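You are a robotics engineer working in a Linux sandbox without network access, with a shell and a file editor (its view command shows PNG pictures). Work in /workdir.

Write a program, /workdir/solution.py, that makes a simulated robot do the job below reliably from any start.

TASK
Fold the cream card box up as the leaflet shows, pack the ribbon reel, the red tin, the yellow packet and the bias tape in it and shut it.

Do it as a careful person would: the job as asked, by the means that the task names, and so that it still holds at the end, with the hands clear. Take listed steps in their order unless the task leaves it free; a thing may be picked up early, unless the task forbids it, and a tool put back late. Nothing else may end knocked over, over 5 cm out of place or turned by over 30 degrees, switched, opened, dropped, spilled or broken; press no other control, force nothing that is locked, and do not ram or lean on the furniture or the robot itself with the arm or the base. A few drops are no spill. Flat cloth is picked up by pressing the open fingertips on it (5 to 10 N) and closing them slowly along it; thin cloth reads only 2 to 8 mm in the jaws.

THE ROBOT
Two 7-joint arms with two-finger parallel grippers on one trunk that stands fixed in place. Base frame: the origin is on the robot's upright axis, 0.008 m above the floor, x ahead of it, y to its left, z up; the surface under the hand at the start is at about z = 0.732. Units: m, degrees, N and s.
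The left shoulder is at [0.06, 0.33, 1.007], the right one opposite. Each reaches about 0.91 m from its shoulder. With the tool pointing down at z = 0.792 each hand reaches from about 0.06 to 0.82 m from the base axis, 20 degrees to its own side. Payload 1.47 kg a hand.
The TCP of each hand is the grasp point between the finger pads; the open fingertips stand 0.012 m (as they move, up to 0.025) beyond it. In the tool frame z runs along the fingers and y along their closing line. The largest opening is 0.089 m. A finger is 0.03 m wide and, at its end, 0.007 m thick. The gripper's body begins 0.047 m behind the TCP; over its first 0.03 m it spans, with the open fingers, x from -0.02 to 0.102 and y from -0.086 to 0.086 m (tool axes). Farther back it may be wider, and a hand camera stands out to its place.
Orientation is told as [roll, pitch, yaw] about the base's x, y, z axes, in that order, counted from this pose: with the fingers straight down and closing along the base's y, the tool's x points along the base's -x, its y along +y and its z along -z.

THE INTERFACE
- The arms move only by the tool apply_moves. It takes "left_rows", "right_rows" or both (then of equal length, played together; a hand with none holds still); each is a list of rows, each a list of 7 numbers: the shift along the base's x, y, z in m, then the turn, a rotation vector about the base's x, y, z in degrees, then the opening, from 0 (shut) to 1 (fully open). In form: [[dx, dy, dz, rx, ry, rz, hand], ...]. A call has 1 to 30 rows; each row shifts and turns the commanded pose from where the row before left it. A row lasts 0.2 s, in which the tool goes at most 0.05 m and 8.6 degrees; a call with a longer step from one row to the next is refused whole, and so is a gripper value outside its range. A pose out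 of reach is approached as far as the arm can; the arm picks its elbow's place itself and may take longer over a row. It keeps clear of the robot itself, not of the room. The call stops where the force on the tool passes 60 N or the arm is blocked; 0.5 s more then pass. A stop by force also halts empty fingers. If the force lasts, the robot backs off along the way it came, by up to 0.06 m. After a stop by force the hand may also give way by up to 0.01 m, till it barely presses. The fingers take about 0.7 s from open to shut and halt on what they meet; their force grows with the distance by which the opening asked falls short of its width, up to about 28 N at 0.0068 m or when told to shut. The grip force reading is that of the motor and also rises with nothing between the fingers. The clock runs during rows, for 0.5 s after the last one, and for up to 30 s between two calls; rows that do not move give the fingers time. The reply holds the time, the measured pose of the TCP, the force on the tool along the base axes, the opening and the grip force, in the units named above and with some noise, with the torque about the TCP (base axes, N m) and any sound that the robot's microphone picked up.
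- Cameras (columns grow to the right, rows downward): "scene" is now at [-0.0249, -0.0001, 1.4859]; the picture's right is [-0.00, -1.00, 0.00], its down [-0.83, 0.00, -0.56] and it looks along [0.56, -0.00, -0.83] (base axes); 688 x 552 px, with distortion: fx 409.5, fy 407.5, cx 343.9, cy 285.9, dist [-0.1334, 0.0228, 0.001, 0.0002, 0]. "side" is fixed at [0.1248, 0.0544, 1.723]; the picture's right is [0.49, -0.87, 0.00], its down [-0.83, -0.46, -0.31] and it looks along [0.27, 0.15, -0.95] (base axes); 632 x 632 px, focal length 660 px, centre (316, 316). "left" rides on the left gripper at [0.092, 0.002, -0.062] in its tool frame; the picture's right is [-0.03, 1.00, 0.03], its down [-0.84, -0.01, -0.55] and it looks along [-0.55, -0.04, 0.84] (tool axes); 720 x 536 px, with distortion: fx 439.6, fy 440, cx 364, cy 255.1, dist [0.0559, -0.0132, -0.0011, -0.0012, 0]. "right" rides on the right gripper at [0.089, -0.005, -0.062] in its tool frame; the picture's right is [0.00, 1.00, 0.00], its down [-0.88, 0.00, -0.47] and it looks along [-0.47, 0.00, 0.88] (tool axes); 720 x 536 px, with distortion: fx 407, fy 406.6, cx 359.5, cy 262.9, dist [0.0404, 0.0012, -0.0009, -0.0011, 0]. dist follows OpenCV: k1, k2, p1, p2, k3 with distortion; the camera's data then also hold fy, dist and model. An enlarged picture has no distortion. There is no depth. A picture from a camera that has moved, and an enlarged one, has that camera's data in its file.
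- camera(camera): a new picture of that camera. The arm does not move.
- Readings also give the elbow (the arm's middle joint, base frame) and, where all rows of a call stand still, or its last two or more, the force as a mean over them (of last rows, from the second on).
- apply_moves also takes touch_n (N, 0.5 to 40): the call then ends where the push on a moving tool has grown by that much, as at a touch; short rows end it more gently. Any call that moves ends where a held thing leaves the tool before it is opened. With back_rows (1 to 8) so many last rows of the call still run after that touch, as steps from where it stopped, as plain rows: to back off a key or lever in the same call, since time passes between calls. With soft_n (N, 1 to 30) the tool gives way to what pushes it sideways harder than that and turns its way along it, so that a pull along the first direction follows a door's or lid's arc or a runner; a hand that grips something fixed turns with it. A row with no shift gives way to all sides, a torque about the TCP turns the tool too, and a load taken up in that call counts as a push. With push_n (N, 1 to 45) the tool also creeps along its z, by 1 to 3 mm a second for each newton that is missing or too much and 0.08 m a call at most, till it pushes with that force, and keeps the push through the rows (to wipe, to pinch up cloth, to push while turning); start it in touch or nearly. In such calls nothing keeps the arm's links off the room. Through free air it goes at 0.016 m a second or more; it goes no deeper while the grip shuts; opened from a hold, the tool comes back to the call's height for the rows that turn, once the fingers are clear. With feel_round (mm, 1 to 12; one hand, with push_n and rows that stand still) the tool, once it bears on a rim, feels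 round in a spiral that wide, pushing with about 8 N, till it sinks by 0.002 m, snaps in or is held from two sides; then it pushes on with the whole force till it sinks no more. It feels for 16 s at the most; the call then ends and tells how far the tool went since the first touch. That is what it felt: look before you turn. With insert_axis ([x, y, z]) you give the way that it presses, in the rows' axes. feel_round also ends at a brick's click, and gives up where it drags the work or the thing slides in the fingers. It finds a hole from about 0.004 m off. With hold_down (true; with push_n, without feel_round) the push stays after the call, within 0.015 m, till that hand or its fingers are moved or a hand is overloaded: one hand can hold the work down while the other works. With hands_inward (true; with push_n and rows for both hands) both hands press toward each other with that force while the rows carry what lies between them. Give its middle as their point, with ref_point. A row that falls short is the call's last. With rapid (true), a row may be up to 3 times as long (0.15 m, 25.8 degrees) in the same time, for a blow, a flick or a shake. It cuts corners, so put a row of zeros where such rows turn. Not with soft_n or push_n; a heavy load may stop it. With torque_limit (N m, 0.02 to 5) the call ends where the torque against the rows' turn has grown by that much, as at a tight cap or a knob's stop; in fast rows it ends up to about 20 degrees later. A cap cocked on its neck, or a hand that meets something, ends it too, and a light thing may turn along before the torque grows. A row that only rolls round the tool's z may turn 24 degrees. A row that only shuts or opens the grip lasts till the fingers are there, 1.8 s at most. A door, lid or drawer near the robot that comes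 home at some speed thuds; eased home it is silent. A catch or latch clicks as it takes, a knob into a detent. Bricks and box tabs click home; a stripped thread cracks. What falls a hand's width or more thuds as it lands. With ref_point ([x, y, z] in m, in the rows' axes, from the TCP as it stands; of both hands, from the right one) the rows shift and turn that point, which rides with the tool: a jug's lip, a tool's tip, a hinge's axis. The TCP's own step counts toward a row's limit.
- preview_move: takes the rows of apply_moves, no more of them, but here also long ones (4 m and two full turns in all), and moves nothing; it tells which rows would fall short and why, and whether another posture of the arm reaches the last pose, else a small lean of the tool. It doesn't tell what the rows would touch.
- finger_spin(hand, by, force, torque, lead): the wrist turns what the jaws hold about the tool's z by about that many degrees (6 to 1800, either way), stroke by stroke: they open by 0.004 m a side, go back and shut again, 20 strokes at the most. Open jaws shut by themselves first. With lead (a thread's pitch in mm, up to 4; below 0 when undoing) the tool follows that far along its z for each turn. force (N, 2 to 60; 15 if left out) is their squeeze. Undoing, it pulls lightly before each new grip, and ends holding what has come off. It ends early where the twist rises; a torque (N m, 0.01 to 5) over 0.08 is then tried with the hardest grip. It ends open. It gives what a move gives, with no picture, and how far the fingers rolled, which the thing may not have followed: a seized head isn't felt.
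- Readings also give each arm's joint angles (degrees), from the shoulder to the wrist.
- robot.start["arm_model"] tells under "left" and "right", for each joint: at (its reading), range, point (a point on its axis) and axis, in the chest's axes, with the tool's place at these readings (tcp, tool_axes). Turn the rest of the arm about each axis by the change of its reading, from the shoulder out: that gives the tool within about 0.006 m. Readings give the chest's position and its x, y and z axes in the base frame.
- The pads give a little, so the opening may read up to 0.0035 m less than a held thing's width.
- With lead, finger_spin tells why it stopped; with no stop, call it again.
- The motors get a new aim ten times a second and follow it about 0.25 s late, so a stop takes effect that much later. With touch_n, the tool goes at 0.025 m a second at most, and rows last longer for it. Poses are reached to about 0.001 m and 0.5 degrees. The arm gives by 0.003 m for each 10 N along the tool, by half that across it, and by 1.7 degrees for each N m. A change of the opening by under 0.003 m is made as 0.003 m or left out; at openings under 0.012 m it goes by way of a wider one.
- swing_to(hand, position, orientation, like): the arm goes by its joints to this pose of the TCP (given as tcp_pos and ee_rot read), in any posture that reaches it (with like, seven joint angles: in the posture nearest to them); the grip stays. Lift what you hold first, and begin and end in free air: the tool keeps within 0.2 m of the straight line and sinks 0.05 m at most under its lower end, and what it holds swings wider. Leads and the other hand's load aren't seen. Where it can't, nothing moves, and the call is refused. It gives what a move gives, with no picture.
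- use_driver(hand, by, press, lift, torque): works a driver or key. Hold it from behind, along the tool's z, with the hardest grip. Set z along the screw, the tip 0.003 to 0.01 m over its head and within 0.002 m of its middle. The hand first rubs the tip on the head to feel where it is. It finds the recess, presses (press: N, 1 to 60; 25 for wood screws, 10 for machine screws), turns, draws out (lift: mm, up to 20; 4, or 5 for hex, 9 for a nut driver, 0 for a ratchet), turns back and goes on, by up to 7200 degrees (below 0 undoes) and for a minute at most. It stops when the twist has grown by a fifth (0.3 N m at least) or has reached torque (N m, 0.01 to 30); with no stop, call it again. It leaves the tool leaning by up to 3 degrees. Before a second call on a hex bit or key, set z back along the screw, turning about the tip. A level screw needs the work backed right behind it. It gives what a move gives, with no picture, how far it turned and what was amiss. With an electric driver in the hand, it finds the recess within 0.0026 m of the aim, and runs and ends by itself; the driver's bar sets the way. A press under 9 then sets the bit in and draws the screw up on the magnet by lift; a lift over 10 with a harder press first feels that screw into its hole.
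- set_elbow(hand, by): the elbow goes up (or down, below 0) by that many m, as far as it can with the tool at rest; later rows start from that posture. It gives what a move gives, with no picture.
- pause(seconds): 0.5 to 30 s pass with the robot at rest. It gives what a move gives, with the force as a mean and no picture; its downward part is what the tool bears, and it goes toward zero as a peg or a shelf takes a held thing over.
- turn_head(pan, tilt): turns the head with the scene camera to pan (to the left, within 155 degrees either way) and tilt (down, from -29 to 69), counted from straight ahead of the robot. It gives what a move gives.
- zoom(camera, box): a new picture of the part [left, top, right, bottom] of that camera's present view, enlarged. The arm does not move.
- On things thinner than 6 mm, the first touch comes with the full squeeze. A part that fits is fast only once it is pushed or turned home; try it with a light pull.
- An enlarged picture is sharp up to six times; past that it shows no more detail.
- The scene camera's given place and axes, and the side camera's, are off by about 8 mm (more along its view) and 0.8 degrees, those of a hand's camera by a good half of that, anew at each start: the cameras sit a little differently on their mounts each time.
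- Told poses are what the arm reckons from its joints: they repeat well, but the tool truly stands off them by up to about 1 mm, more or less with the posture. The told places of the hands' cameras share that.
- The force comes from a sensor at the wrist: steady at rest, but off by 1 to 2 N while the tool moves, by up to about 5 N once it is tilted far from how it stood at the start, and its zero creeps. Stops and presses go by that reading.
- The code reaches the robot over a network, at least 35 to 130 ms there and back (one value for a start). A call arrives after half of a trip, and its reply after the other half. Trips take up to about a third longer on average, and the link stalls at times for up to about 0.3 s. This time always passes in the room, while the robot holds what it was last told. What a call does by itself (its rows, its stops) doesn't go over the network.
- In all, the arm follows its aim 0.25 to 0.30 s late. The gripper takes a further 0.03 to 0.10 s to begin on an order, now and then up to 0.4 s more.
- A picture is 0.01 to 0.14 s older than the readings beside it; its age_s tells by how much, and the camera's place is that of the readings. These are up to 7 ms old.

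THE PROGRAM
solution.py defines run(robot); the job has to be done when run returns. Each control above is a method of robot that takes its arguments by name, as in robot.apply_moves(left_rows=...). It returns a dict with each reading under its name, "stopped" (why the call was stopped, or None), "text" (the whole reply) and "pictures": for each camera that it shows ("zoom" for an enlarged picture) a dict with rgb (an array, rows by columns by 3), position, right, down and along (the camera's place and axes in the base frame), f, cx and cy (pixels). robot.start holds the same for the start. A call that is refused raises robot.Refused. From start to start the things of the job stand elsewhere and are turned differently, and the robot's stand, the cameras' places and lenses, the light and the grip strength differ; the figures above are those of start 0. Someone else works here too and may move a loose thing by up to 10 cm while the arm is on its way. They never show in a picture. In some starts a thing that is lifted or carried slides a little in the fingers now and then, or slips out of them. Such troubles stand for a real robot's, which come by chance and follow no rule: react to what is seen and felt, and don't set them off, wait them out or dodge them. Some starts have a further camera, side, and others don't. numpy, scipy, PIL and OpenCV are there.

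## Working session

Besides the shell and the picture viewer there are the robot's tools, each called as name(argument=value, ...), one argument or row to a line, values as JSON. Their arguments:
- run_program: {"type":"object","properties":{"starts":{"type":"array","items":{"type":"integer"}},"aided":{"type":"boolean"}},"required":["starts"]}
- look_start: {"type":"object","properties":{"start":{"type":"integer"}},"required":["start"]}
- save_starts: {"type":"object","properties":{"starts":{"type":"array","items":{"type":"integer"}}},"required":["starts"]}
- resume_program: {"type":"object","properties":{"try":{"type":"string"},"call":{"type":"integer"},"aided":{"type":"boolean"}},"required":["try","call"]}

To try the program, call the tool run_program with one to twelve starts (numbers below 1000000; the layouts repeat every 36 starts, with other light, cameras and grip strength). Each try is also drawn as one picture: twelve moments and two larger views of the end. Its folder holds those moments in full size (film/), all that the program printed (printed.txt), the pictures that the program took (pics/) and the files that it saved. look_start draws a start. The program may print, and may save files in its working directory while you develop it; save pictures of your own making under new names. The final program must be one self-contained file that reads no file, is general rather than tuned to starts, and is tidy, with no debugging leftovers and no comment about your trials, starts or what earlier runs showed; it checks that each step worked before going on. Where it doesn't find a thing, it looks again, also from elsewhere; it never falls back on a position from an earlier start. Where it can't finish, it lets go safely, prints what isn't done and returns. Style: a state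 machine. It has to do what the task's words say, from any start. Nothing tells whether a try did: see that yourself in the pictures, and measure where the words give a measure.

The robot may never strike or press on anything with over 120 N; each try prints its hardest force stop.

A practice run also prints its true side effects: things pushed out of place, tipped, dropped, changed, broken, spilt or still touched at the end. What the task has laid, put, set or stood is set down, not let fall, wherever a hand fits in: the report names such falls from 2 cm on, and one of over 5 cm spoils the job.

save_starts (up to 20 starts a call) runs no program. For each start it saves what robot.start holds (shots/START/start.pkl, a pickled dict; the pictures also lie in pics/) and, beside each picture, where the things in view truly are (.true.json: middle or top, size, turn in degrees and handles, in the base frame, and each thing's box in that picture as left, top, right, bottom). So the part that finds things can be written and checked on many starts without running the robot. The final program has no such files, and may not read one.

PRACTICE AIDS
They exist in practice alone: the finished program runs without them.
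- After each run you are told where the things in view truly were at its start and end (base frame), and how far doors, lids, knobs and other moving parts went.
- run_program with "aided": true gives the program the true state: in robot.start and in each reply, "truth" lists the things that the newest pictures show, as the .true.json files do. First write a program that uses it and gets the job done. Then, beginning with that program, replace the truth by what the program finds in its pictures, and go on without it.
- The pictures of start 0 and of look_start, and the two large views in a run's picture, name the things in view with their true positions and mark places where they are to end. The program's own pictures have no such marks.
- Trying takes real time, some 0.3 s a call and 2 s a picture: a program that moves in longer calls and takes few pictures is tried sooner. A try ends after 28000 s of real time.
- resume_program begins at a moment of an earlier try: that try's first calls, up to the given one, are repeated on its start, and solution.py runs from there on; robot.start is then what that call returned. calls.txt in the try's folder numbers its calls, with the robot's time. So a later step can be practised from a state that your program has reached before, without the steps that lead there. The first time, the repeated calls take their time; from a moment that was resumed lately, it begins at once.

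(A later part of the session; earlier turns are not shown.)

```bash
cd /workdir && cat src/d_plan.py src/e_eyes.py
```

```text
# ---------------------------------------------------------------- planning the table

# Zones are lists of rectangles in the box frame: half width in u, least and greatest v.
# reaches: a hand, a point that it works at, its facing there, its greatest distance from the shoulder.
# supports: a point, and how far inside the free table top it has to lie.
# brink: a point that is pried at, on the table or beyond it, but not at its very edge.
Stage = namedtuple("Stage", "card work reaches supports brink")
TRAY_STAGE = Stage(
    card=[(143, -142, 158), (100, -212, 0), (130, 0, 335)],
    work=[(165, -160, 160), (100, -205, 0), (35, -228, 0)],
    reaches=[(RIGHT, (86, -48), -90, 690), (RIGHT, (0, -30), -90, 640), (RIGHT, (-86, -48), -90, 690),
             (LEFT, (130, 40), 90, 690), (LEFT, (0, 45), 90, 640), (LEFT, (-100, 16), 90, 690)],
    supports=[((0, -60), 85), ((0, 60), 85), ((0, -138), 50), ((0, 200), 20),
              ((165, -160), 15), ((165, 0), 15), ((165, 160), 15), ((130, 280), 15), ((65, 335), 10)],
    brink=(-143, 16))
LID_STAGE = Stage(
    card=[(95, -110, 135), (130, 135, 335)],
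    work=[(190, 110, 280), (35, 0, 355)],
    reaches=[(RIGHT, (0, 168), -90, 650), (LEFT, (90, 214), 90, 690), (LEFT, (-90, 214), 90, 690),
             (LEFT, (0, 380), 0, 690), (LEFT, (0, 0), 0, 690)],
    supports=[((0, -60), 85), ((0, 60), 85), ((0, 168), 60), ((0, 280), 30),
              ((100, -90), 20), ((155, 140), 15), ((155, 280), 15), ((65, 355), 10)],
    brink=(-130, 214))
MIN_REACH, UPRIGHT_REACH = 270, 670
HAND_RADIUS = 120


def outside(zone, place, points):
    """How far points lie outside a zone; place is x, y, z and yaw, each a number or an array."""
    x, y, _, yaw = place
    dx, dy = points[..., 0] - x, points[..., 1] - y
    u, v = dx * cos(yaw) + dy * sin(yaw), dy * cos(yaw) - dx * sin(yaw)
    return np.min([np.hypot(np.maximum(abs(u) - half, 0), v - np.clip(v, low, high))
                   for half, low, high in zone], axis=0)


def clearance(stage, box, place, points):
    """How clear points stay of sliding the box to a place and of working on it there."""
    way = [[a + share * (b - a) for a, b in zip(box, place)] for share in np.linspace(0, 1, 6)]
    return np.min([outside(stage.work, place, points)]
                  + [outside(stage.card, step, points) for step in way], axis=0)


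def choose_place(stage, box, room, items):
    """Where the box should lie for a stage: in reach, on the table, with little to clear away."""
    grid = np.mgrid[330:700:10, -150:300:10, -45:46:5].reshape(3, -1)
    x, y, yaw = np.c_[(box.x, box.y, box.yaw), grid]

    def spot(u, v):
        return np.stack([x + u * cos(yaw) - v * sin(yaw), y + u * sin(yaw) + v * cos(yaw), 0 * x], -1)

    fault = sum(np.maximum(margin - WORKSPACE.read(room, spot(*point)), 0)
                for point, margin in stage.supports)
    fault += np.maximum(20 - abs(WORKSPACE.read(room, spot(*stage.brink))), 0)
    for hand, point, facing, reach in stage.reaches:
        distance = span(spot(*point) - SHOULDER[hand])
        fault += abs(distance - np.clip(distance, MIN_REACH, reach))
        fault += 5 * np.maximum(abs(wrist_twist(hand, spot(*point), yaw + facing)) - MAX_TWIST, 0)
    slide = np.hypot(x - box.x, y - box.y) + 2 * abs(yaw - box.yaw)
    cost = 10 * fault + 0.3 * slide + 40 * (slide > 0) + abs(yaw - 5)
    for item in items:
        cost += 40 * (clearance(stage, box, (x, y, box.z, yaw), item.centre) < item.length / 2 + 8)
    best = cost.argmin()
    return Frame(x[best], y[best], box.z, yaw[best])


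def choose_parking(item, others, room, clear, from_obstacles):
    """A free spot on the table for an item.

    clear tells each cell's distance from the box's way, from_obstacles that from what the hand could meet.
    """
    cells = WORKSPACE.points(item.centre[2])
    distance = span(cells - SHOULDER[RIGHT])
    fault = np.maximum(item.length / 2 + 25 - clear, 0) + 3 * np.maximum(60 - room, 0)
    fault += abs(distance - np.clip(distance, MIN_REACH, UPRIGHT_REACH - 20))
    fault += np.maximum(HAND_RADIUS - from_obstacles, 0)
    for other in others:
        fault += np.maximum((item.length + other.length) / 2 + 35 - span(cells - other.centre), 0)
    cost = 20 * fault + span(cells - item.centre)
    return cells[np.unravel_index(cost.argmin(), cost.shape)]


class Grasp(namedtuple("Grasp", "facing pitch width opening")):
    def at(self, centre):
        """The right hand's pose, with its fingers round an item that stands there."""
        tip = Tip(Frame(*centre, self.facing), 0, self.width, self.pitch * heading(0))
        return tip.at((0, 0, 4 + 15 * abs(sin(self.pitch))))._replace(opening=self.opening)


def choose_grasp(item, others, room, from_obstacles, walls, shunned, former):
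    """How to take an item so that the fingers and the hand's body have space.

    walls gives the distance from the box, which the fingers' wide upper links
    have to clear too.  shunned lists facings that did not work.  A former
    grasp is kept, unless another is much better.
    """
    if item.name in ROUND:
        options = [(facing, item.width) for facing in range(0, 360, 15)]
    else:
        options = [(item.yaw + quarter, item.length if quarter % 180 else item.width)
                   for quarter in range(0, 360, 90)]
    excess = max(0, span(item.centre - SHOULDER[RIGHT]) - UPRIGHT_REACH)
    ranked = []
    for facing, width in options:
        twist = wrist_twist(RIGHT, item.centre, facing)
        pitch = -min(35, excess / 3.5 / cos(twist)) if abs(twist) < 60 and excess > 15 else 0
        short = max(0, excess - 15 + 3.5 * pitch * cos(twist))
        change = min(20, abs(wrap(facing - former.facing))) if former else 0
        hand = Frame(*item.centre, facing)
        body = WORKSPACE.read(from_obstacles, hand.point([(105, 0, 0), (0, 80, 0), (0, -80, 0)])).min()
        for gap in (12, 8, 5):
            opening = min(OPEN, width + 2 * gap)
            fingers, links = (hand.point([(x, side * (opening / 2 + y), 0) for x in (-15, 0, 15)
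                                          for y in depths for side in (1, -1)])
                              for depths in ((0, 13), (0, 10, 20, 30)))
            space = min([walls(links).min()] + [other.distance(fingers).min() for other in others])
            cost = (30 * max(0, 5 - space) + 30 * max(0, 5 - walls(fingers).min()) + 10 * max(0, -25 - body)
                    + 10 * short + 10 * max(0, abs(twist) - MAX_TWIST) + 5 * change
                    + 200 * sum(abs(wrap(facing - tried)) < 20 for tried in shunned)
                    + 2 * max(0, -25 - WORKSPACE.read(room, hand.point([(110, 0, 0)]))[0])
                    + 3 * (width - opening) + 100 * (width > item.width) + 0.1 * abs(twist + 90))
            ranked.append((cost, Grasp(facing, pitch, width, opening)))
    return min(ranked)[1]


# ---------------------------------------------------------------- keeping track of things

CLEAR_HEIGHT = 130
FACING = {LEFT: 90, RIGHT: -90}
HEAD_POSES = ((0, 56), (20, 52), (-20, 52), (0, 42))


class Bench:
    """What is known of the table, the box and the items, and the looks that keep it true."""

    def __init__(self, arms):
        self.arms = arms
        self.cameras, self.folds, self.items = {}, {}, {}
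        self.box = Frame(520, 100, TABLE_Z, 0)
        self.room = self.from_obstacles = None
        self.head_poses = itertools.cycle(HEAD_POSES)

    def view(self, camera):
        return View(self.cameras[camera], self.arms.call("camera", camera=camera)["pictures"][camera])

    def close_up(self, scene, v, radius):
        """An enlarged picture of the box from the head."""
        pixels = scene.project(self.box.point([(0, v, 0) + radius * heading(a) for a in range(0, 360, 30)]))
        corners = np.clip([pixels.min(0), pixels.max(0)], 0, scene.rgb.shape[1::-1])
        reply = self.arms.call("zoom", camera=SCENE, box=corners.astype(int).ravel().tolist())
        return View(scene.camera, reply["pictures"]["zoom"])

    def turn_head(self):
        pan, tilt = next(self.head_poses)
        self.arms.call("turn_head", pan=pan, tilt=tilt)

    def view_from(self, hand, position, facing):
        position = within_reach(hand, position, UPRIGHT_REACH)
        pose = Pose(position, allowed_facing(hand, position, facing), UPRIGHT, OPEN)
        self.arms.travel(hand, pose, self.box.z + CLEAR_HEIGHT)
        return self.view(hand)

    def view_over(self, hand, v):
        return self.view_from(hand, self.box.point((0, v, 190)), self.box.yaw + FACING[hand])

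    def overview(self):
        for hand in HANDS:
            self.arms.stand_aside(hand)
        return self.view(SCENE)

    def survey(self):
        """Find the flat blank, feel its height, calibrate the cameras on it and map the table."""
        self.cameras = {SCENE: Camera(1), LEFT: Camera(0.6), RIGHT: Camera(0.6)}
        scene = self.overview()
        ahead = abs(WORKSPACE.xy - (560, 120)).max(-1) <= 260
        scene.learn_colours(ahead, ahead)
        self.box = search_box(scene, Frame(520, 100, TABLE_Z, 0), {}, 350, 180)
        if fit_box(scene, self.box, {}).match.share < 0.3:
            raise Setback("the blank is not in view")
        views = [self.close_up(scene, 60, 330)]
        self.box = self.box._replace(z=self.feel_height())
        from_blank = distance_from_blank(self.box)
        for hand, v, facing in ((RIGHT, -150, -90), (LEFT, 150, -70), (LEFT, 130, 90)):
            views.append(self.view_from(hand, self.box.point((-30, v, 210)), self.box.yaw + facing))
            views[-1].learn_colours(from_blank < -25, from_blank < 90)
        matches = [view.match(sight_box(view, self.box, {}, 70, 6).box, {}, 20) for view in views]
        for reach in (16, 8, 4, 3, 3):
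            self.box, misfit = calibrate([match for match in matches if match.share > 0.3], self.box)
            matches = [view.match(self.box, {}, reach) for view in views]
        if misfit > 1.5 or sum(match.share > 0.3 for match in matches) < 3:
            raise Setback("the views of the blank disagree")
        self.room, self.from_obstacles = map_table(scene, self.box)
        self.spot_items(scene, SLOTS)

    def feel_height(self):
        tip = Tip(self.box, FACING[LEFT])
        self.arms.travel(LEFT, tip.at((-30, 50, 35)), self.box.z + CLEAR_HEIGHT)
        if not self.arms.move(LEFT, [tip.at((-30, 50, -25))], pace=3, touch_n=3):
            raise Setback("the finger did not meet the blank")
        height = self.box.z + tip.where(self.arms.pose(LEFT))[2] - CARD
        self.arms.rise(LEFT, height + CLEAR_HEIGHT)
        self.arms.stand_aside(LEFT)
        return height

    def spot_items(self, scene, names):
        """Rough places of items from the head, which is turned if one does not show."""
        grid = Grid((550, 0), 500, 2)
        on_table = WORKSPACE.read(self.room, grid.xy) > -5
        for _ in HEAD_POSES:
            found = {name: find_item(scene, name, self.box.z, grid, on_table) for name in names}
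            for name, item in found.items():
                if item:
                    self.items[name] = item._replace(length=USUAL_SIZE[name][0], width=USUAL_SIZE[name][1])
            names = [name for name, item in found.items() if not item]
            if not names:
                return
            self.turn_head()
            scene = self.view(SCENE)
        raise Setback("cannot see the " + " or the ".join(names))

    def locate(self, hand, v):
        """Find the box exactly, from a hand that stands over its middle line.

        Less of its outline has to show where that only confirms its place.
        """
        for _ in range(3):
            view = self.view_over(hand, v)
            box, match, doubt = sight_box(view, self.box, self.folds, 110, 21)
            shift = span(np.subtract(box, self.box))
            if match.share < (0.2 if shift < 6 else 0.33) or doubt > 3:
                break
            self.box = box
            if shift < 20:
                return view
        raise Setback("the box is not where it was")

    def check_fold(self, name, least, hand, v):
        """See that a panel which was folded square has stayed up."""
        self.folds[name] = 89
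        view = self.locate(hand, v)
        self.folds[name] = measure_fold(view, self.box, self.folds, name)
        if self.folds[name] < least:
            raise Setback(f"the {name[0]} sprang back")

    def check_lid(self):
        """See from the head that the back wall and the lid have stayed up."""
        scene = self.overview()
        self.folds = max(({**self.folds, "back": angle, "lid": angle / 3} for angle in range(0, 71, 3)),
                         key=lambda folds: scene.match(self.box, folds, 3).share)
        if self.folds["back"] < 33:
            raise Setback("the lid fell back")

    def find_again(self):
        """Look for the box from the head, with both hands out of the way."""
        scene = self.overview()
        box, match, _ = sight_box(scene, self.box, self.folds, 200, 60)
        if match.share > 0.2:
            self.box = box

    def in_box(self, item):
        return outside([(85, -80, 80)], self.box, item.centre) == 0

    def measure_items(self, view):
        """Update the items that show whole near where they were; give their names."""
        seen = []
        for name, known in self.items.items():
            grid = Grid(known.centre, 150, 1)
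            item = find_item(view, name, self.box.z + CARD * self.in_box(known), grid,
                             WORKSPACE.read(self.room, grid.xy) > -5)
            if item and item.whole and view.shows(item.centre + UP * ITEM_HEIGHT, item.length / 2 + 4):
                self.items[name] = item
                seen.append(name)
        return seen

    def others(self, name):
        return [item for item in self.items.values() if item.name != name]

    def note_obstacle(self, spot):
        """Keep later parking spots half a hand's radius off this one."""
        around = span(WORKSPACE.xy - spot[:2]) + HAND_RADIUS / 2
        self.from_obstacles = np.minimum(self.from_obstacles, around)

    def from_walls(self, points):
        """Level distance of points from the parts of the box that stand up."""
        if "front" not in self.folds:
            return np.full(len(points), 100.0)
        local = self.box.local(points)
        tray = abs(np.maximum(abs(local[:, 0]) - 86, abs(local[:, 1]) - 78)) - 4
        return np.minimum(tray, outside([(88, 100, 320)], self.box, points))
```

```bash
cd /workdir && sed -n 1,345p src/f_job.py
```

```text
# ---------------------------------------------------------------- the job

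WALL_TOP = 57
EAR_SPLAY = -17
SET_TIME = 8
CREASE_TORQUE = 210
RIM_LOAD, RIM_LEAN = 22, 38
TABS = 2
PINCHED = 1.2
SLOTS = {REEL: (30, 34), TIN: (-35, 39), PACKET: (37, -31), TAPE: (-39, -26)}


class State(Enum):
    SURVEY = "finding the blank and the items"
    PLACE_BLANK = "laying the blank within reach"
    SIDES = "folding up the sides"
    BACK_EARS = "folding in the back ears"
    FRONT_EARS = "folding in the front ears"
    FRONT_WALL = "folding up the front wall"
    INNER_WALL = "rolling the inner wall into its slots"
    PLACE_TRAY = "bringing the lid within reach"
    WINGS = "folding up the lid's wings"
    FLAP = "folding up the lid's flap"
    BACK_WALL = "folding up the back wall and the lid"
    PACK = "packing the items"
    SHUT = "shutting the lid"
    DONE = "done"


RETRIES = {state: 8 if state is State.PACK else 4 for state in State}


class Job:
    """The state machine: each state's method does a step, checks it and names the next state."""

    def __init__(self, robot):
        self.arms = Arms(robot)
        self.bench = Bench(self.arms)
        self.state = State.SURVEY
        self.setbacks = Counter()
        self.seats = {}
        self.shunned = {name: [] for name in SLOTS}
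        self.slots = {name: itertools.cycle([(u, v), (0.88 * u, 0.88 * v)]) for name, (u, v) in SLOTS.items()}
        self.placed = set()
        self.rim = -67.5

    @property
    def box(self):
        return self.bench.box

    @property
    def effort(self):
        """Creases are pressed harder when a step is tried again."""
        return 1 + 0.15 * min(self.setbacks[self.state], 2)

    @property
    def make_do(self):
        """When packing has gone wrong often, an item may lie anywhere in the box, also on another."""
        return self.setbacks[State.PACK] > 4

    def run(self):
        upset = False
        try:
            while self.state is not State.DONE and self.setbacks[self.state] <= RETRIES[self.state]:
                try:
                    if upset:
                        self.recover()
                    self.state, upset = getattr(self, self.state.name.lower())(), False
                except Setback as setback:
                    print(f"Setback in {self.state.value}: {setback}.")
                    self.setbacks[self.state] += 1
                    upset = True
        finally:
            self.finish()

    def recover(self):
        self.let_go()
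        if self.state is State.SURVEY:
            self.bench.turn_head()
        else:
            self.bench.find_again()

    def finish(self):
        if self.state is State.DONE:
            print("The box is folded, packed and shut.")
            return
        states = list(State)
        print("Not done:", "; ".join(state.value for state in states[states.index(self.state):-1]) + ".")
        with contextlib.suppress(Setback):
            self.let_go()

    def let_go(self):
        """Set down what is held and draw the hands up and apart, the one that holds the box last."""
        if self.arms.carrying:
            self.set_down()
        for hand in sorted(HANDS, key=lambda hand: hand in self.seats):
            self.unload(hand)
            if PINCHED < self.arms.pose(hand).opening < 15:
                self.arms.move(hand, [self.arms.aim[hand]._replace(opening=40)], settle=3)
            above = self.arms.aim[hand].no_lower_than(self.box.z + 260)
            self.arms.move(hand, [above.shifted(20 * heading(self.box.yaw + FACING[hand]))], pace=20)
            self.arms.resync(hand)

    # ------------------------------------------------------------ shared moves

    def travel(self, hand, goal):
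        self.arms.travel(hand, goal, self.box.z + CLEAR_HEIGHT)

    def against(self, hand, pose, force):
        return self.arms.against(hand, pose, self.box.vector(force))

    def force(self, hand):
        return self.arms.force(hand) @ turn(UP, self.box.yaw)

    def hold(self, hand, v, lean, load, height):
        """Press the box down with shut fingers on its middle line, leaning away from the other hand."""
        tip = Tip(self.box, FACING[hand], SHUT, lean * heading(FACING[hand]))
        seat = tip.at((0, v, height + 13 * sin(lean)))
        self.travel(hand, seat.shifted(5 * UP))
        self.seats[hand] = seat
        self.arms.move(hand, [self.against(hand, seat, load * UP)], pace=5, settle=2)

    def off_seat(self, hand):
        return (self.arms.pose(hand).position - self.seats[hand].position) @ turn(UP, self.box.yaw)

    def check_seat(self, hand):
        if abs(self.off_seat(hand)[2]) > 4:
            raise Setback("the holding hand is not on the box")

    def brace(self, hand, force):
        """Press on the seat, ready for the sideways push of the other hand."""
        self.check_seat(hand)
        self.arms.bear(hand, self.box.vector(force))

    def unload(self, hand):
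        if hand in self.seats:
            self.arms.move(hand, [self.seats.pop(hand)], pace=5, settle=2)

    def pin(self, hand, v, lean, watch):
        """Hold the box with one hand while the other watches that it is where it should be."""
        self.bench.locate(OTHER[hand], watch)
        aimed_at = self.box.point((0, v, 0))
        self.hold(hand, v, lean, 18, CARD)
        self.brace(hand, 36 * UP)
        self.bench.locate(OTHER[hand], watch)
        if span(self.box.point((0, v, 0)) - aimed_at) > 8:
            raise Setback("the box moved before it was held")

    def withdraw(self, hand, v):
        self.unload(hand)
        self.travel(hand, Tip(self.box, FACING[hand]).at((0, v, CLEAR_HEIGHT)))

    # ------------------------------------------------------------ folding

    def pry(self, hand, pad, hinge, outward, length, angle):
        """Push a pad on a flat panel's edge, toward its crease, and swing it up by friction.

        The crease then keeps the edge high enough for a finger to get under it.
        Where the pad slips off, it pushes harder.
        """
        def at(radius, height, push=0, support=0):
            return self.against(hand, pad.at(hinge + radius * outward + height * UP),
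                                push * outward + support * UP)

        def swung(a):
            bend = min(a / 15, 1) * CREASE_TORQUE / length
            return at((length - 1) * cos(a), base + (length - 1) * sin(a),
                      extra + squeeze * cos(a) + bend * sin(a), squeeze * sin(a) - bend * cos(a))

        self.travel(hand, at(length + 6, 5))
        for squeeze, load in ((15, 36), (18, 40), (21, 44)):
            self.arms.move(hand, [at(length + 6, 0, 0, 4), at(length + 2, 0, 1, 4)], pace=3)
            self.brace(OTHER[hand], load * UP - squeeze / 2 * outward)
            extra = 0
            for _ in range(2):
                self.arms.move(hand, [at(length - 1, 0, squeeze + extra, 4)], pace=3, settle=2)
                extra += np.clip(squeeze - self.force(hand) @ outward, -5, 5)
            base = pad.where(self.arms.pose(hand))[2]
            self.arms.move(hand, [swung(a) for a in range(0, angle + 1, 4)])
            lifted = self.force(hand) @ outward > 2
            self.arms.move(hand, [at((length + 3) * cos(0.8 * angle), (length + 3) * sin(0.8 * angle)),
                                  at(length + 6, length * sin(0.4 * angle))])
            if lifted:
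                return
        raise Setback("the pad slips off the card's edge")

    def fold_up(self, name, along, length, overfold=None):
        """Stand a panel up with the left hand.  An overfold (angle, force) makes it stay upright."""
        panel = PANELS[name]
        outward = heading(panel.outward)
        facing = 0 if panel.outward == 90 else 90
        hinge = np.array([*panel.hinge, 0]) + along * heading(facing)
        pad = Tip(self.box, facing, OPEN, 3 * outward, OPEN / 2 * sin(facing - panel.outward))
        pitch = 15 * heading(facing) if overfold else UPRIGHT
        lever = length - 12

        def at(radius, height, pitched=0):
            return pad.at(hinge + radius * outward + height * UP, lean=pad.lean + pitched * pitch)

        def on_face(a, gap=0):
            return at(lever * cos(a) + 1.5 * sin(a), 1.5 + gap + lever * sin(a) - 1.5 * cos(a), 1)

        if self.bench.folds.get(name, 0) < 15:
            self.pry(LEFT, pad, hinge, outward, length, 48)
        else:
            self.travel(LEFT, at(length + 6, 15))
        self.arms.move(LEFT, [at(length + 5, length * sin(18) - 12)]
                       + [at((length - 6) * cos(a), (length - 6) * sin(a) - 10) for a in (20, 30, 40)]
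                       + [at(length * cos(a) - 3, length * sin(a) - 10.5, (a - 40) / 50)
                          for a in range(50, 91, 10)], settle=2)
        if self.force(LEFT) @ outward < 1.8:
            raise Setback("the panel did not come up")
        if overfold:
            top, press = overfold
            self.arms.move(LEFT, [self.against(LEFT, on_face(a), np.interp(a, (133, top), (5, press * self.effort))
                                               * (sin(a) * outward - cos(a) * UP))
                                  for a in (100, 110, 120, 128, *np.linspace(134, top, 4))], settle=2)
            self.arms.call("pause", seconds=SET_TIME)
            self.arms.move(LEFT, [on_face(a, 2) for a in range(top, 59, -10)])
            self.brace(RIGHT, 36 * UP)
        else:
            self.arms.move(LEFT, [at(length, 35)])

    def fold_ear(self, hand, su, sv):
        """Sweep an ear round its corner and pinch it against its side, so that it stays in.

        That makes the side sag, so the outer finger stands it upright again.
        """
        tip = Tip(self.box, FACING[hand])

        def at(inward, beyond, opening, height=22):
            return tip.at((su * (86.5 - inward), sv * (78.2 + beyond), height), opening=opening)

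        self.travel(hand, at(-52, 55, SHUT, 9))
        self.arms.move(hand, [at(44 * sin(a) - 14, 44 * cos(a) + 16, SHUT, 9 + 8 * sin(a))
                              for a in range(0, 79, 13)], pace=10, settle=2)
        self.arms.move(hand, [at(20, 25, 20), at(10, 25, 40)] + [at(0, 25, 60)] * 3 + [at(0, -30, 60)],
                       pace=10, settle=2)
        self.arms.move(hand, [at(0, -30, opening) for opening in (45, 30, 20, 12)], settle=2)
        self.arms.move(hand, [at(0, -30, opening) for opening in (30, 45, 60, 80, 80)]
                       + [at(36, -30, 80, 40), at(40, -30, 80, 40)], pace=8, settle=2)
        self.arms.move(hand, [at(34, -30, 80, 42), at(34, -30, 80, 100)], pace=20)

    def survey(self):
        self.bench.survey()
        return State.PLACE_BLANK

    def place_blank(self):
        place = self.make_room(TRAY_STAGE, LID_STAGE)
        if place != self.box:
            self.withdraw(RIGHT, -200)
            self.bench.locate(LEFT, 130)
            self.carry_blank(place)
            self.bench.locate(LEFT, 130)
            self.check_place(place)
        return State.SIDES

    def sides(self):
        self.withdraw(RIGHT, -200)
        self.pin(RIGHT, -30, 29, watch=130)
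        for su in (FAR, NEAR):
            if self.bench.folds.get(("side", su), 0) < 80:
                self.fold_up(("side", su), 16, 53.2, overfold=(146, 17))
                self.bench.folds.update({("ear", su, sv): EAR_SPLAY for sv in (BACK, FRONT)})
                self.bench.check_fold(("side", su), 80, LEFT, 130)
        return State.BACK_EARS

    def back_ears(self):
        if RIGHT not in self.seats:
            self.pin(RIGHT, -30, 29, watch=130)
        self.fold_ears(LEFT, BACK)
        self.withdraw(RIGHT, -200)
        return State.FRONT_EARS

    def front_ears(self):
        self.hold_for_front()
        self.fold_ears(RIGHT, FRONT)
        return State.FRONT_WALL

    def fold_ears(self, hand, sv):
        for su in (FAR, NEAR):
            if self.bench.folds.get(("ear", su, sv), 0) < 80:
                self.fold_ear(hand, su, sv)
                self.bench.check_fold(("ear", su, sv), 80, hand, 130 * sv)

    def hold_for_front(self):
        if LEFT not in self.seats:
            self.pin(LEFT, 45, 20, watch=-130)

    def front_wall(self):
        """Raise the front wall; it is too long to pry, so its last panel is pried first."""
        self.hold_for_front()
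        outward = heading(-90)
        pad = Tip(self.box, 0, OPEN, 3 * outward, OPEN / 2)

        def at(radius, angle, drop):
            return pad.at((0, -81.5 - radius * cos(angle), radius * sin(angle) - drop))

        if "inner" not in self.bench.folds:
            self.pry(RIGHT, pad, 138 * outward, outward, 54.2, 56)
            self.bench.folds["inner"] = 20
        else:
            self.travel(RIGHT, at(116, 0, -2))
        self.arms.move(RIGHT, [at(116, 0, -2)] * 2 + [at(103, a, 12) for a in range(10, 81, 5)], settle=2)
        loaded = self.force(RIGHT)
        self.arms.move(RIGHT, [at(116, a, 0) for a in (60, 45, 30)], settle=2)
        if np.linalg.norm(loaded - self.force(RIGHT)) < 1:
            raise Setback("the front wall did not come up")
        self.bench.folds.update(front=25, rim=3)
        return State.INNER_WALL

    def inner_wall(self):
        self.hold_for_front()
        if self.bench.folds["inner"] < 45:
            self.roll_wall()
            self.latch_wall(NEAR)
        elif self.arms.clicks < TABS:
            self.roll_wall_again()
            self.latch_wall(FAR)
        self.withdraw(LEFT, 200)
        return State.PLACE_TRAY

    def low_finger(self, v, height, push=0, press=0, side=NEAR):
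        """Pose of the open right hand, canted to one side so that its other finger clears the walls."""
        finger = Tip(self.box, 9 * side - 90, OPEN, 32 * heading(90 - 81 * side), -48 * side)
        return self.against(RIGHT, finger.at((8 * side, v, height)), (0, push, press))

    def roll_wall(self):
        """Push the front wall upright, fold its rim, and roll its inner part down behind the ears."""
        def rolling(edge, rim, inner, lever):
            """The fingertip's back or front edge on the inner wall, with the creases at these angles."""
            slope, force = rim + inner, CREASE_TORQUE / (lever + 5)
            return self.low_finger(-81.5 + 6.7 * sin(rim) + lever * sin(slope) - 1.5 * cos(slope) - 15 * edge,
                                   56.6 + 6.7 * cos(rim) + lever * cos(slope) + 1.5 * sin(slope),
                                   -force * cos(slope - 15), force * sin(slope - 15))

        self.travel(RIGHT, self.low_finger(-220, 28))
        self.arms.move(RIGHT, [self.low_finger(-98 - 90 * cos(a), 3 + 90 * sin(a)) for a in range(20, 71, 10)]
                       + [self.low_finger(-98, 84)] + [rolling(BACK, a, 48, 16) for a in (15, 25, 35)],
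                       pace=10, settle=2)
        if np.linalg.norm(self.force(RIGHT)) < 1.5:
            raise Setback("the finger missed the wall")
        self.bench.folds.update(front=45, rim=10, inner=25)
```

```bash
cd /workdir && sed -n 345,700p src/f_job.py
```

```text
        self.bench.folds.update(front=45, rim=10, inner=25)
        self.arms.move(RIGHT, [rolling(BACK, 38, 52, 16), rolling(FRONT, 40, 52, 14)]
                       + [rolling(FRONT, *step) for step in np.linspace((42, 58, 43), (50, 116, 40), 7)], pace=4)

    def roll_wall_again(self):
        """Worked creases are limp, so one finger holds the wall upright while the other rolls."""
        def straddle(heel, toe):
            gap = np.subtract(toe, heel)
            return Tip(self.box, 0, span(gap), bearing(gap) * heading(-90)).at((0, *(heel + gap / 2)))

        def pivot(angle):
            lean = np.interp(angle, (30, 54), (0, 32)) * heading(90 - angle)
            return Tip(self.box, -angle, OPEN, lean, -48).at((angle / 10, 12 * sin(angle) - 73, 20))

        heels = [(-146, 22), (-140, 8)] + [(-83 - 44 * cos(a), 44 * sin(a)) for a in range(15, 91, 15)]
        path = [straddle(heel, heel + OPEN * heading(32)[:2]) for heel in heels]
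        self.travel(RIGHT, path[0])
        self.brace(LEFT, (0, -7, 42))
        self.arms.move(RIGHT, path + [straddle((-83, 36), (-44, 62))], pace=5, settle=4)
        self.arms.move(RIGHT, [straddle((-83, 40 - slope / 10), (-77 + 36 * sin(slope), 57 + 36 * cos(slope)))
                               for slope in range(100, 166, 5)], settle=2)
        self.arms.move(RIGHT, [straddle((-73 - opening, 22), (-73, 22)) for opening in range(12, 89, 5)]
                       + [pivot(angle) for angle in range(0, 82, 6)])

    def latch_wall(self, side):
        """Keep the inner wall in with the low finger and press the rim with the other, till both tabs click."""
        def bear_on(*steps, settle):
            self.arms.move(RIGHT, [self.low_finger(-60, *step, side) for step in steps], pace=2, settle=settle)

        self.brace(LEFT, (0, -7, 38))
        bear_on((20, 9, 0), settle=2)
        if self.force(RIGHT)[1] < 1.5:
            raise Setback("the inner wall got away from the finger")
        self.bench.folds.update(front=51, rim=38, inner=66)
        if self.force(RIGHT)[2] > 12:
            raise Setback("the inner wall is caught on a side")
        bear_on((20, max(9, 22 - self.force(RIGHT)[1]), 0), settle=2)
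        bear_on((13, 11, 0), settle=3)
        for push in (13, 15, 17):
            if self.arms.clicks < TABS:
                bear_on((9, push, 7), settle=3)
                bear_on((8, push - 1, 30), (7, push - 4, 42), settle=10)
        self.arms.move(RIGHT, [self.low_finger(v, height, side=side)
                               for v, height in ((-59, 9), (-55, 20), (-50, 70))], pace=5)
        if self.arms.clicks < TABS:
            raise Setback("the tabs did not click into their slots")
        self.bench.folds.update(front=90, rim=90, inner=90)

    def place_tray(self):
        place = self.make_room(LID_STAGE)
        if place != self.box:
            self.bench.locate(RIGHT, -130)
            self.draw_tray(place)
            self.bench.locate(RIGHT, -130)
            self.check_place(place)
        return State.WINGS

    def wings(self):
        self.pin(RIGHT, 168, 29, watch=310)
        for su in (FAR, NEAR):
            if self.bench.folds.get(("wing", su), 0) < 85:
                self.fold_up(("wing", su), 214, 45, overfold=(151, 5))
                self.bench.check_fold(("wing", su), 85, LEFT, 310)
        self.unload(RIGHT)
        return State.FLAP

    def flap(self):
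        """The flap is left springy, so that it will bear on the front wall and keep the lid shut."""
        self.pin(RIGHT, 146, 25, watch=310)
        self.fold_up("flap", 0, 45)
        self.bench.folds["flap"] = 45
        self.withdraw(RIGHT, -100)
        return State.BACK_WALL

    def back_wall(self):
        """The back wall and the lid spring back far enough to leave room for packing."""
        self.bench.locate(RIGHT, -130)
        self.hold(RIGHT, -31, 24, 18, CARD)
        self.brace(RIGHT, 36 * UP)
        if self.bench.folds.get("back", 0) < 15:
            self.pull_lid()
        self.push_lid()
        self.withdraw(RIGHT, -100)
        self.bench.check_lid()
        return State.PACK

    def pull_lid(self):
        """Pinch the flap and lift it with the lid drawn taut, so that it is the back wall's crease that gives."""
        def at(angle, flap, opening, pull=0):
            radial = np.array([0, cos(angle), sin(angle)])
            tip = Tip(self.box, 0, opening, max(0, angle - 45) * heading(-90))
            return self.against(LEFT, tip.at((0, 81.6, 45 * sin(flap) - 26) + 206 * radial), -pull * radial)

        self.travel(LEFT, at(0, 45, OPEN))
        self.arms.move(LEFT, [at(0, flap, 90 * cos(flap)) for flap in range(36, 91, 6)], settle=3)
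        if self.arms.pose(LEFT).opening < PINCHED:
            raise Setback("the flap is not in the fingers")
        self.arms.move(LEFT, [at(angle, 90, SHUT, 4) for angle in range(0, 67, 3)], settle=5)
        self.arms.move(LEFT, [at(angle, 90, SHUT) for angle in range(65, 29, -5)], settle=2)
        self.arms.move(LEFT, [at(30, 90, 50)], settle=3)
        self.bench.folds["back"] = 20
        self.arms.rise(LEFT, self.box.z + 210)

    def push_lid(self):
        """Push the lid from behind till the back wall stands, and then some way over."""
        def at(radius, angle):
            tip = Tip(self.box, FACING[LEFT], SHUT, 29 * heading(90))
            return tip.at((0, 96 + radius * cos(angle), radius * sin(angle) - 7))

        self.arms.travel(LEFT, at(240, 12), self.box.z + 210)
        self.arms.move(LEFT, [at(180, angle) for angle in range(15, 91, 5)] + [at(172, 114)], pace=12, settle=10)
        self.bench.folds.update(back=42, lid=14)
        self.arms.move(LEFT, [at(175, 70), at(220, 40)], pace=15)

    # ------------------------------------------------------------ moving the box

    def make_room(self, *stages):
        """Choose the box's place for the first stage, and park the items that are in its way."""
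        bench, moves, start = self.bench, [], self.box
        for stage in stages:
            place = choose_place(stage, start, bench.room, bench.items.values())
            moves.append((stage, start, place))
            start = place
        clear = np.min([clearance(*move, WORKSPACE.xy) for move in moves], axis=0)
        for name in SLOTS:
            item = bench.items[name]
            if clearance(*moves[0], item.centre) < item.length / 2 + 5:
                self.arms.stand_aside(LEFT)
                self.park(name, self.pick(name), clear)
        return moves[0][2]

    def way_to(self, place):
        steps = max(span(np.subtract(place, self.box)) / 8, abs(place.yaw - self.box.yaw) / 2, 1)
        return [self.box.toward(place, share) for share in np.linspace(0, 1, int(steps) + 2)[1:]]

    def check_place(self, place):
        if span(np.subtract(place, self.box)) > 15 or abs(place.yaw - self.box.yaw) > 5:
            raise Setback("the box did not follow the hand")

    def carry_blank(self, place):
        """Clamp the flat blank lightly between a pad of each hand, edge to edge, and slide it."""
        edges = {LEFT: np.array([-123, 138.1, 0]), RIGHT: np.array([-83, -192.2, 0])}
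        outward = {hand: heading(FACING[hand]) for hand in HANDS}
        pads = {hand: Tip(self.box, 0, OPEN, 3 * outward[hand], -OPEN / 2 * outward[hand][1]) for hand in HANDS}

        def play(steps, **options):
            self.arms.move_both({hand: [
                self.arms.against(hand, pads[hand].at(edges[hand] + gap * outward[hand] + height * UP, frame=box),
                                  box.vector(push * outward[hand] + support * UP))
                for box, gap, height, push, support in steps] for hand in HANDS}, **options)

        for hand in HANDS:
            self.travel(hand, pads[hand].at(edges[hand] + 5 * outward[hand] + 6 * UP))
        play([(self.box, 5, 0, 0, 4)] * 3 + [(self.box, 2, 0, 1, 3), (self.box, -0.5, 0, 6, 3)], pace=3, settle=3)
        for lift in (1.2, 1):
            edges = {hand: pads[hand].where(self.arms.pose(hand)) for hand in HANDS}
            play([(self.box, 0, lift, 5.5, 0)], settle=3)
        way = self.way_to(place)
        for first in range(0, len(way), 6):
            if min(self.force(hand) @ outward[hand] for hand in HANDS) < 1.5:
                raise Setback("the blank is not between the pads")
            play([(box, 0, 0.5, 5.5, 0) for box in way[first:first + 6]], settle=2)
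            self.bench.box = way[first:first + 6][-1]
        play([(place, 0, 0.5, 0, 0), (place, 4, 0.5, 0, 0), (place, 5, 12, 0, 0)], pace=4)

    def draw_tray(self, place):
        """Take the tray by its front wall and slide it."""
        tip, grip = Tip(self.box, 0, 6), (0, -78, 35)
        self.travel(RIGHT, tip.at(grip, opening=40))
        self.arms.move(RIGHT, [tip.at(grip)], settle=4)
        if self.arms.pose(RIGHT).opening < 6.5:
            self.arms.move(RIGHT, [tip.at(grip, opening=40)], settle=2)
            raise Setback("the front wall is not in the fingers")
        self.arms.move(RIGHT, [tip.at(grip, frame=box) for box in self.way_to(place)], settle=1)
        self.bench.box = place
        self.arms.move(RIGHT, [tip.at(grip, frame=place, opening=40)], settle=2)

    # ------------------------------------------------------------ moving the items

    def plan_grasp(self, name, former=None):
        bench = self.bench
        return choose_grasp(bench.items[name], bench.others(name), bench.room, bench.from_obstacles,
                            bench.from_walls, self.shunned[name], former)

    def home_in(self, name):
        """Hover over an item, till it is seen to lie right under the fingers."""
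        bench, grasp = self.bench, None
        view = bench.view_from(RIGHT, bench.items[name].centre + 120 * UP, self.plan_grasp(name).facing)
        for _ in range(5):
            seen = name in bench.measure_items(view)
            if not seen:
                self.shunned[name] += [grasp.facing] if grasp else []
                bench.spot_items(bench.overview(), [name])
            grasp = self.plan_grasp(name, grasp)
            hover, aim = grasp.at(bench.items[name].centre + 60 * UP), self.arms.aim[RIGHT]
            if seen and np.linalg.norm(hover.position - aim.position) < 4 and abs(wrap(hover.facing - aim.facing)) < 8:
                return grasp
            self.travel(RIGHT, hover)
            view = bench.view(RIGHT)
        raise Setback(f"the {name} cannot be seen from close by")

    def pick(self, name):
        grasp = self.home_in(name)
        low = grasp.at(self.bench.items[name].centre)
        self.arms.move(RIGHT, [low.shifted(25 * UP)], pace=20)
        if self.arms.move(RIGHT, [low], pace=5, touch_n=7):
            self.shunned[name] += [grasp.facing, grasp.facing + 180]
            raise Setback(f"the fingers met something beside the {name}")
        # Packets would crush in a hard grip, and the jaws make small steps only from wider open.
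        for opening in grasp.width - np.arange(4, 15, 1.5):
            self.arms.move(RIGHT, [low._replace(opening=opening + slack) for slack in (4, 4, 4, 0)], settle=3)
            if self.arms.grip(RIGHT) > (8 if name in ROUND else 3.5):
                self.arms.carrying = True
                self.shunned[name].clear()
                return grasp
        self.arms.move(RIGHT, [low], settle=2)
        raise Setback(f"the {name} is not in the fingers")

    def carry(self, name, grasp, spot, facing):
        """Carry the held item low, but over the box's walls, to a spot, and set it down.

        If it meets something on its way down, it is taken back.
        """
        item, start, path = self.bench.items[name], self.arms.aim[RIGHT], []
        goal = grasp._replace(facing=facing, opening=start.opening).at(spot)
        for pose in [start] * 2 + self.arms.track(RIGHT, [goal], 20, 8):
            over_box = outside([(90, -85, 335)], self.box, pose.position) < item.length / 2 + 45
            path.append(pose.shifted(UP * (WALL_TOP + 12 if over_box and "front" in self.bench.folds else 32)))
        self.arms.move(RIGHT, path, pace=20, settle=1)
        if self.arms.grip(RIGHT) < 1:
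            raise Setback(f"the {name} slipped out of the fingers")
        self.arms.move(RIGHT, [goal.shifted(-4 * UP)], pace=5, touch_n=4)
        if self.arms.pose(RIGHT).position[2] > goal.position[2] + (25 if self.make_do else 13):
            self.bench.note_obstacle(spot)
            self.arms.move(RIGHT, path[-1:] + path[::-1], pace=20, settle=1)
            raise Setback(f"the {name} met something on its way down")
        self.release()
        self.bench.items[name] = item._replace(centre=spot, yaw=item.yaw + facing - grasp.facing)

    def set_down(self):
        """If the item is still in the fingers, lower it till it stands on something, and leave it."""
        aim = self.arms.aim[RIGHT]
        self.arms.carrying = False
        if self.arms.grip(RIGHT) >= 1:
            self.arms.move(RIGHT, [aim.shifted((self.box.z - aim.position[2]) * UP)], pace=5, touch_n=4)
            self.release()

    def release(self):
        """Open just enough to leave the item, and rise."""
        self.arms.carrying = False
        loose = self.arms.aim[RIGHT]._replace(opening=self.arms.pose(RIGHT).opening + 9)
        self.arms.move(RIGHT, [loose], settle=3)
        self.arms.move(RIGHT, [loose.shifted(70 * UP)], pace=20)

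    def park(self, name, grasp, clear):
        """Set the held item down on a free spot, turned so that it is easy to take again."""
        bench, item = self.bench, self.bench.items[name]
        spot = choose_parking(item, bench.others(name), bench.room, clear, bench.from_obstacles)
        spin = 0 if name in ROUND else wrap(bearing(spot - SHOULDER[RIGHT]) - 90 - item.yaw, 180)
        self.carry(name, grasp, spot, allowed_facing(RIGHT, spot, grasp.facing + spin))

    def is_packed(self, name):
        """Whether an item was set down in the box and lies clear of where the wings and the flap will go."""
        if name not in self.placed and not self.make_do:
            return False
        item = self.bench.items[name]
        lining, _ = along_outline(np.array([(80, -67, 0), (80, 76, 0), (-80, 76, 0), (-80, -67, 0)]))
        return self.bench.in_box(item) and item.distance(self.box.point(lining)).min() > 0

    def pack(self):
        """Move one item; the state comes again till a look into the box shows all four."""
        bench = self.bench
        seen = bench.measure_items(bench.locate(RIGHT, -60))
        unsure = [name for name in SLOTS if self.is_packed(name) and name not in seen]
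        if unsure:
            bench.spot_items(bench.overview(), unsure)
        name = next((name for name in SLOTS if not self.is_packed(name)), None)
        if name is None:
            return State.SHUT
        self.placed.discard(name)
        grasp = self.pick(name)
        if grasp.pitch or grasp.width > bench.items[name].width:
            self.park(name, grasp, clearance(LID_STAGE, self.box, self.box, WORKSPACE.xy))
        else:
            self.carry(name, grasp, self.box.point((*next(self.slots[name]), CARD)), self.box.yaw + FACING[RIGHT])
            self.placed.add(name)
        return State.PACK

    # ------------------------------------------------------------ shutting

    def shut(self):
        """The left hand tips the lid over and lowers it while the right tucks the flap in."""
        self.hold_rim()
        self.tip_lid()
        self.tuck_flap()
        self.press_lid()
        if self.bench.measure_items(self.bench.view_over(RIGHT, -60)):
            raise Setback("the lid sprang open")
        for hand in HANDS:
            self.arms.stand_aside(hand)
        return State.DONE

    def hold_rim(self):
        """Hold the box by the front wall's narrow rim; where the fingers slide off, aim the other way."""
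        self.bench.locate(RIGHT, -130)
        for _ in range(3):
            self.hold(RIGHT, self.rim, RIM_LEAN, RIM_LOAD, WALL_TOP)
            if abs(self.off_seat(RIGHT)[2]) < 2.5:
                self.brace(RIGHT, RIM_LOAD * UP)
            if abs(self.off_seat(RIGHT)[2]) < 2.5:
                return
            slid = self.box.point(self.off_seat(RIGHT))
            self.unload(RIGHT)
            self.bench.locate(RIGHT, -130)
            self.rim -= 2.5 * np.sign(self.box.local(slid)[1])
        raise Setback("the fingers slide off the front wall")

    def astride(self, lean, v=89, height=44):
        """Pose of the left hand with one finger behind the back wall and the other on the lid."""
        return Tip(self.box, 0, OPEN, lean * heading(90), -OPEN / 2).at((0, v, height))

    def tip_lid(self):
        self.travel(LEFT, self.astride(62, 290))
        if self.arms.move(LEFT, [self.astride(62), self.astride(38)], pace=8, swivel=3, settle=3, touch_n=10):
            raise Setback("the lid met something on its way down")
        self.check_seat(RIGHT)

    def tuck_flap(self):
        """With the left hand astride the back corner, the right is free to push the flap in."""
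        def tip(v, height, lean=0):
            return Tip(self.box, FACING[RIGHT], SHUT, lean * heading(90)).at((0, v, height))

        self.unload(RIGHT)
        self.arms.move(RIGHT, [tip(-69, 72, -RIM_LEAN), tip(-150, 72, -RIM_LEAN)])
        self.arms.move(LEFT, [self.astride(25)], swivel=3, settle=3)
        self.arms.move(RIGHT, [tip(-140, 78, 12)])
        self.arms.move(RIGHT, [tip(-116, 76, 12), tip(-98, 65, 8), tip(-78, 63), tip(-77, 58)], pace=5, settle=2)
        self.bench.folds["lid"] = 43
        self.arms.move(LEFT, [self.astride(13)], swivel=1, settle=2)
        self.arms.move(RIGHT, [tip(-165, 70)])
        self.arms.move(LEFT, [self.astride(16, 100, 60), self.astride(20, 210, 117), self.astride(0, 295, 250)])

    def press_lid(self):
        tip = Tip(self.box, FACING[RIGHT])
        self.travel(RIGHT, tip.at((0, -50, 80)))
        self.arms.move(RIGHT, [tip.at((0, -50, WALL_TOP - 3))], pace=5, settle=10)
        if self.force(RIGHT)[2] > 10:
            raise Setback("the lid does not go down")


def run(robot):
    Job(robot).run()
```

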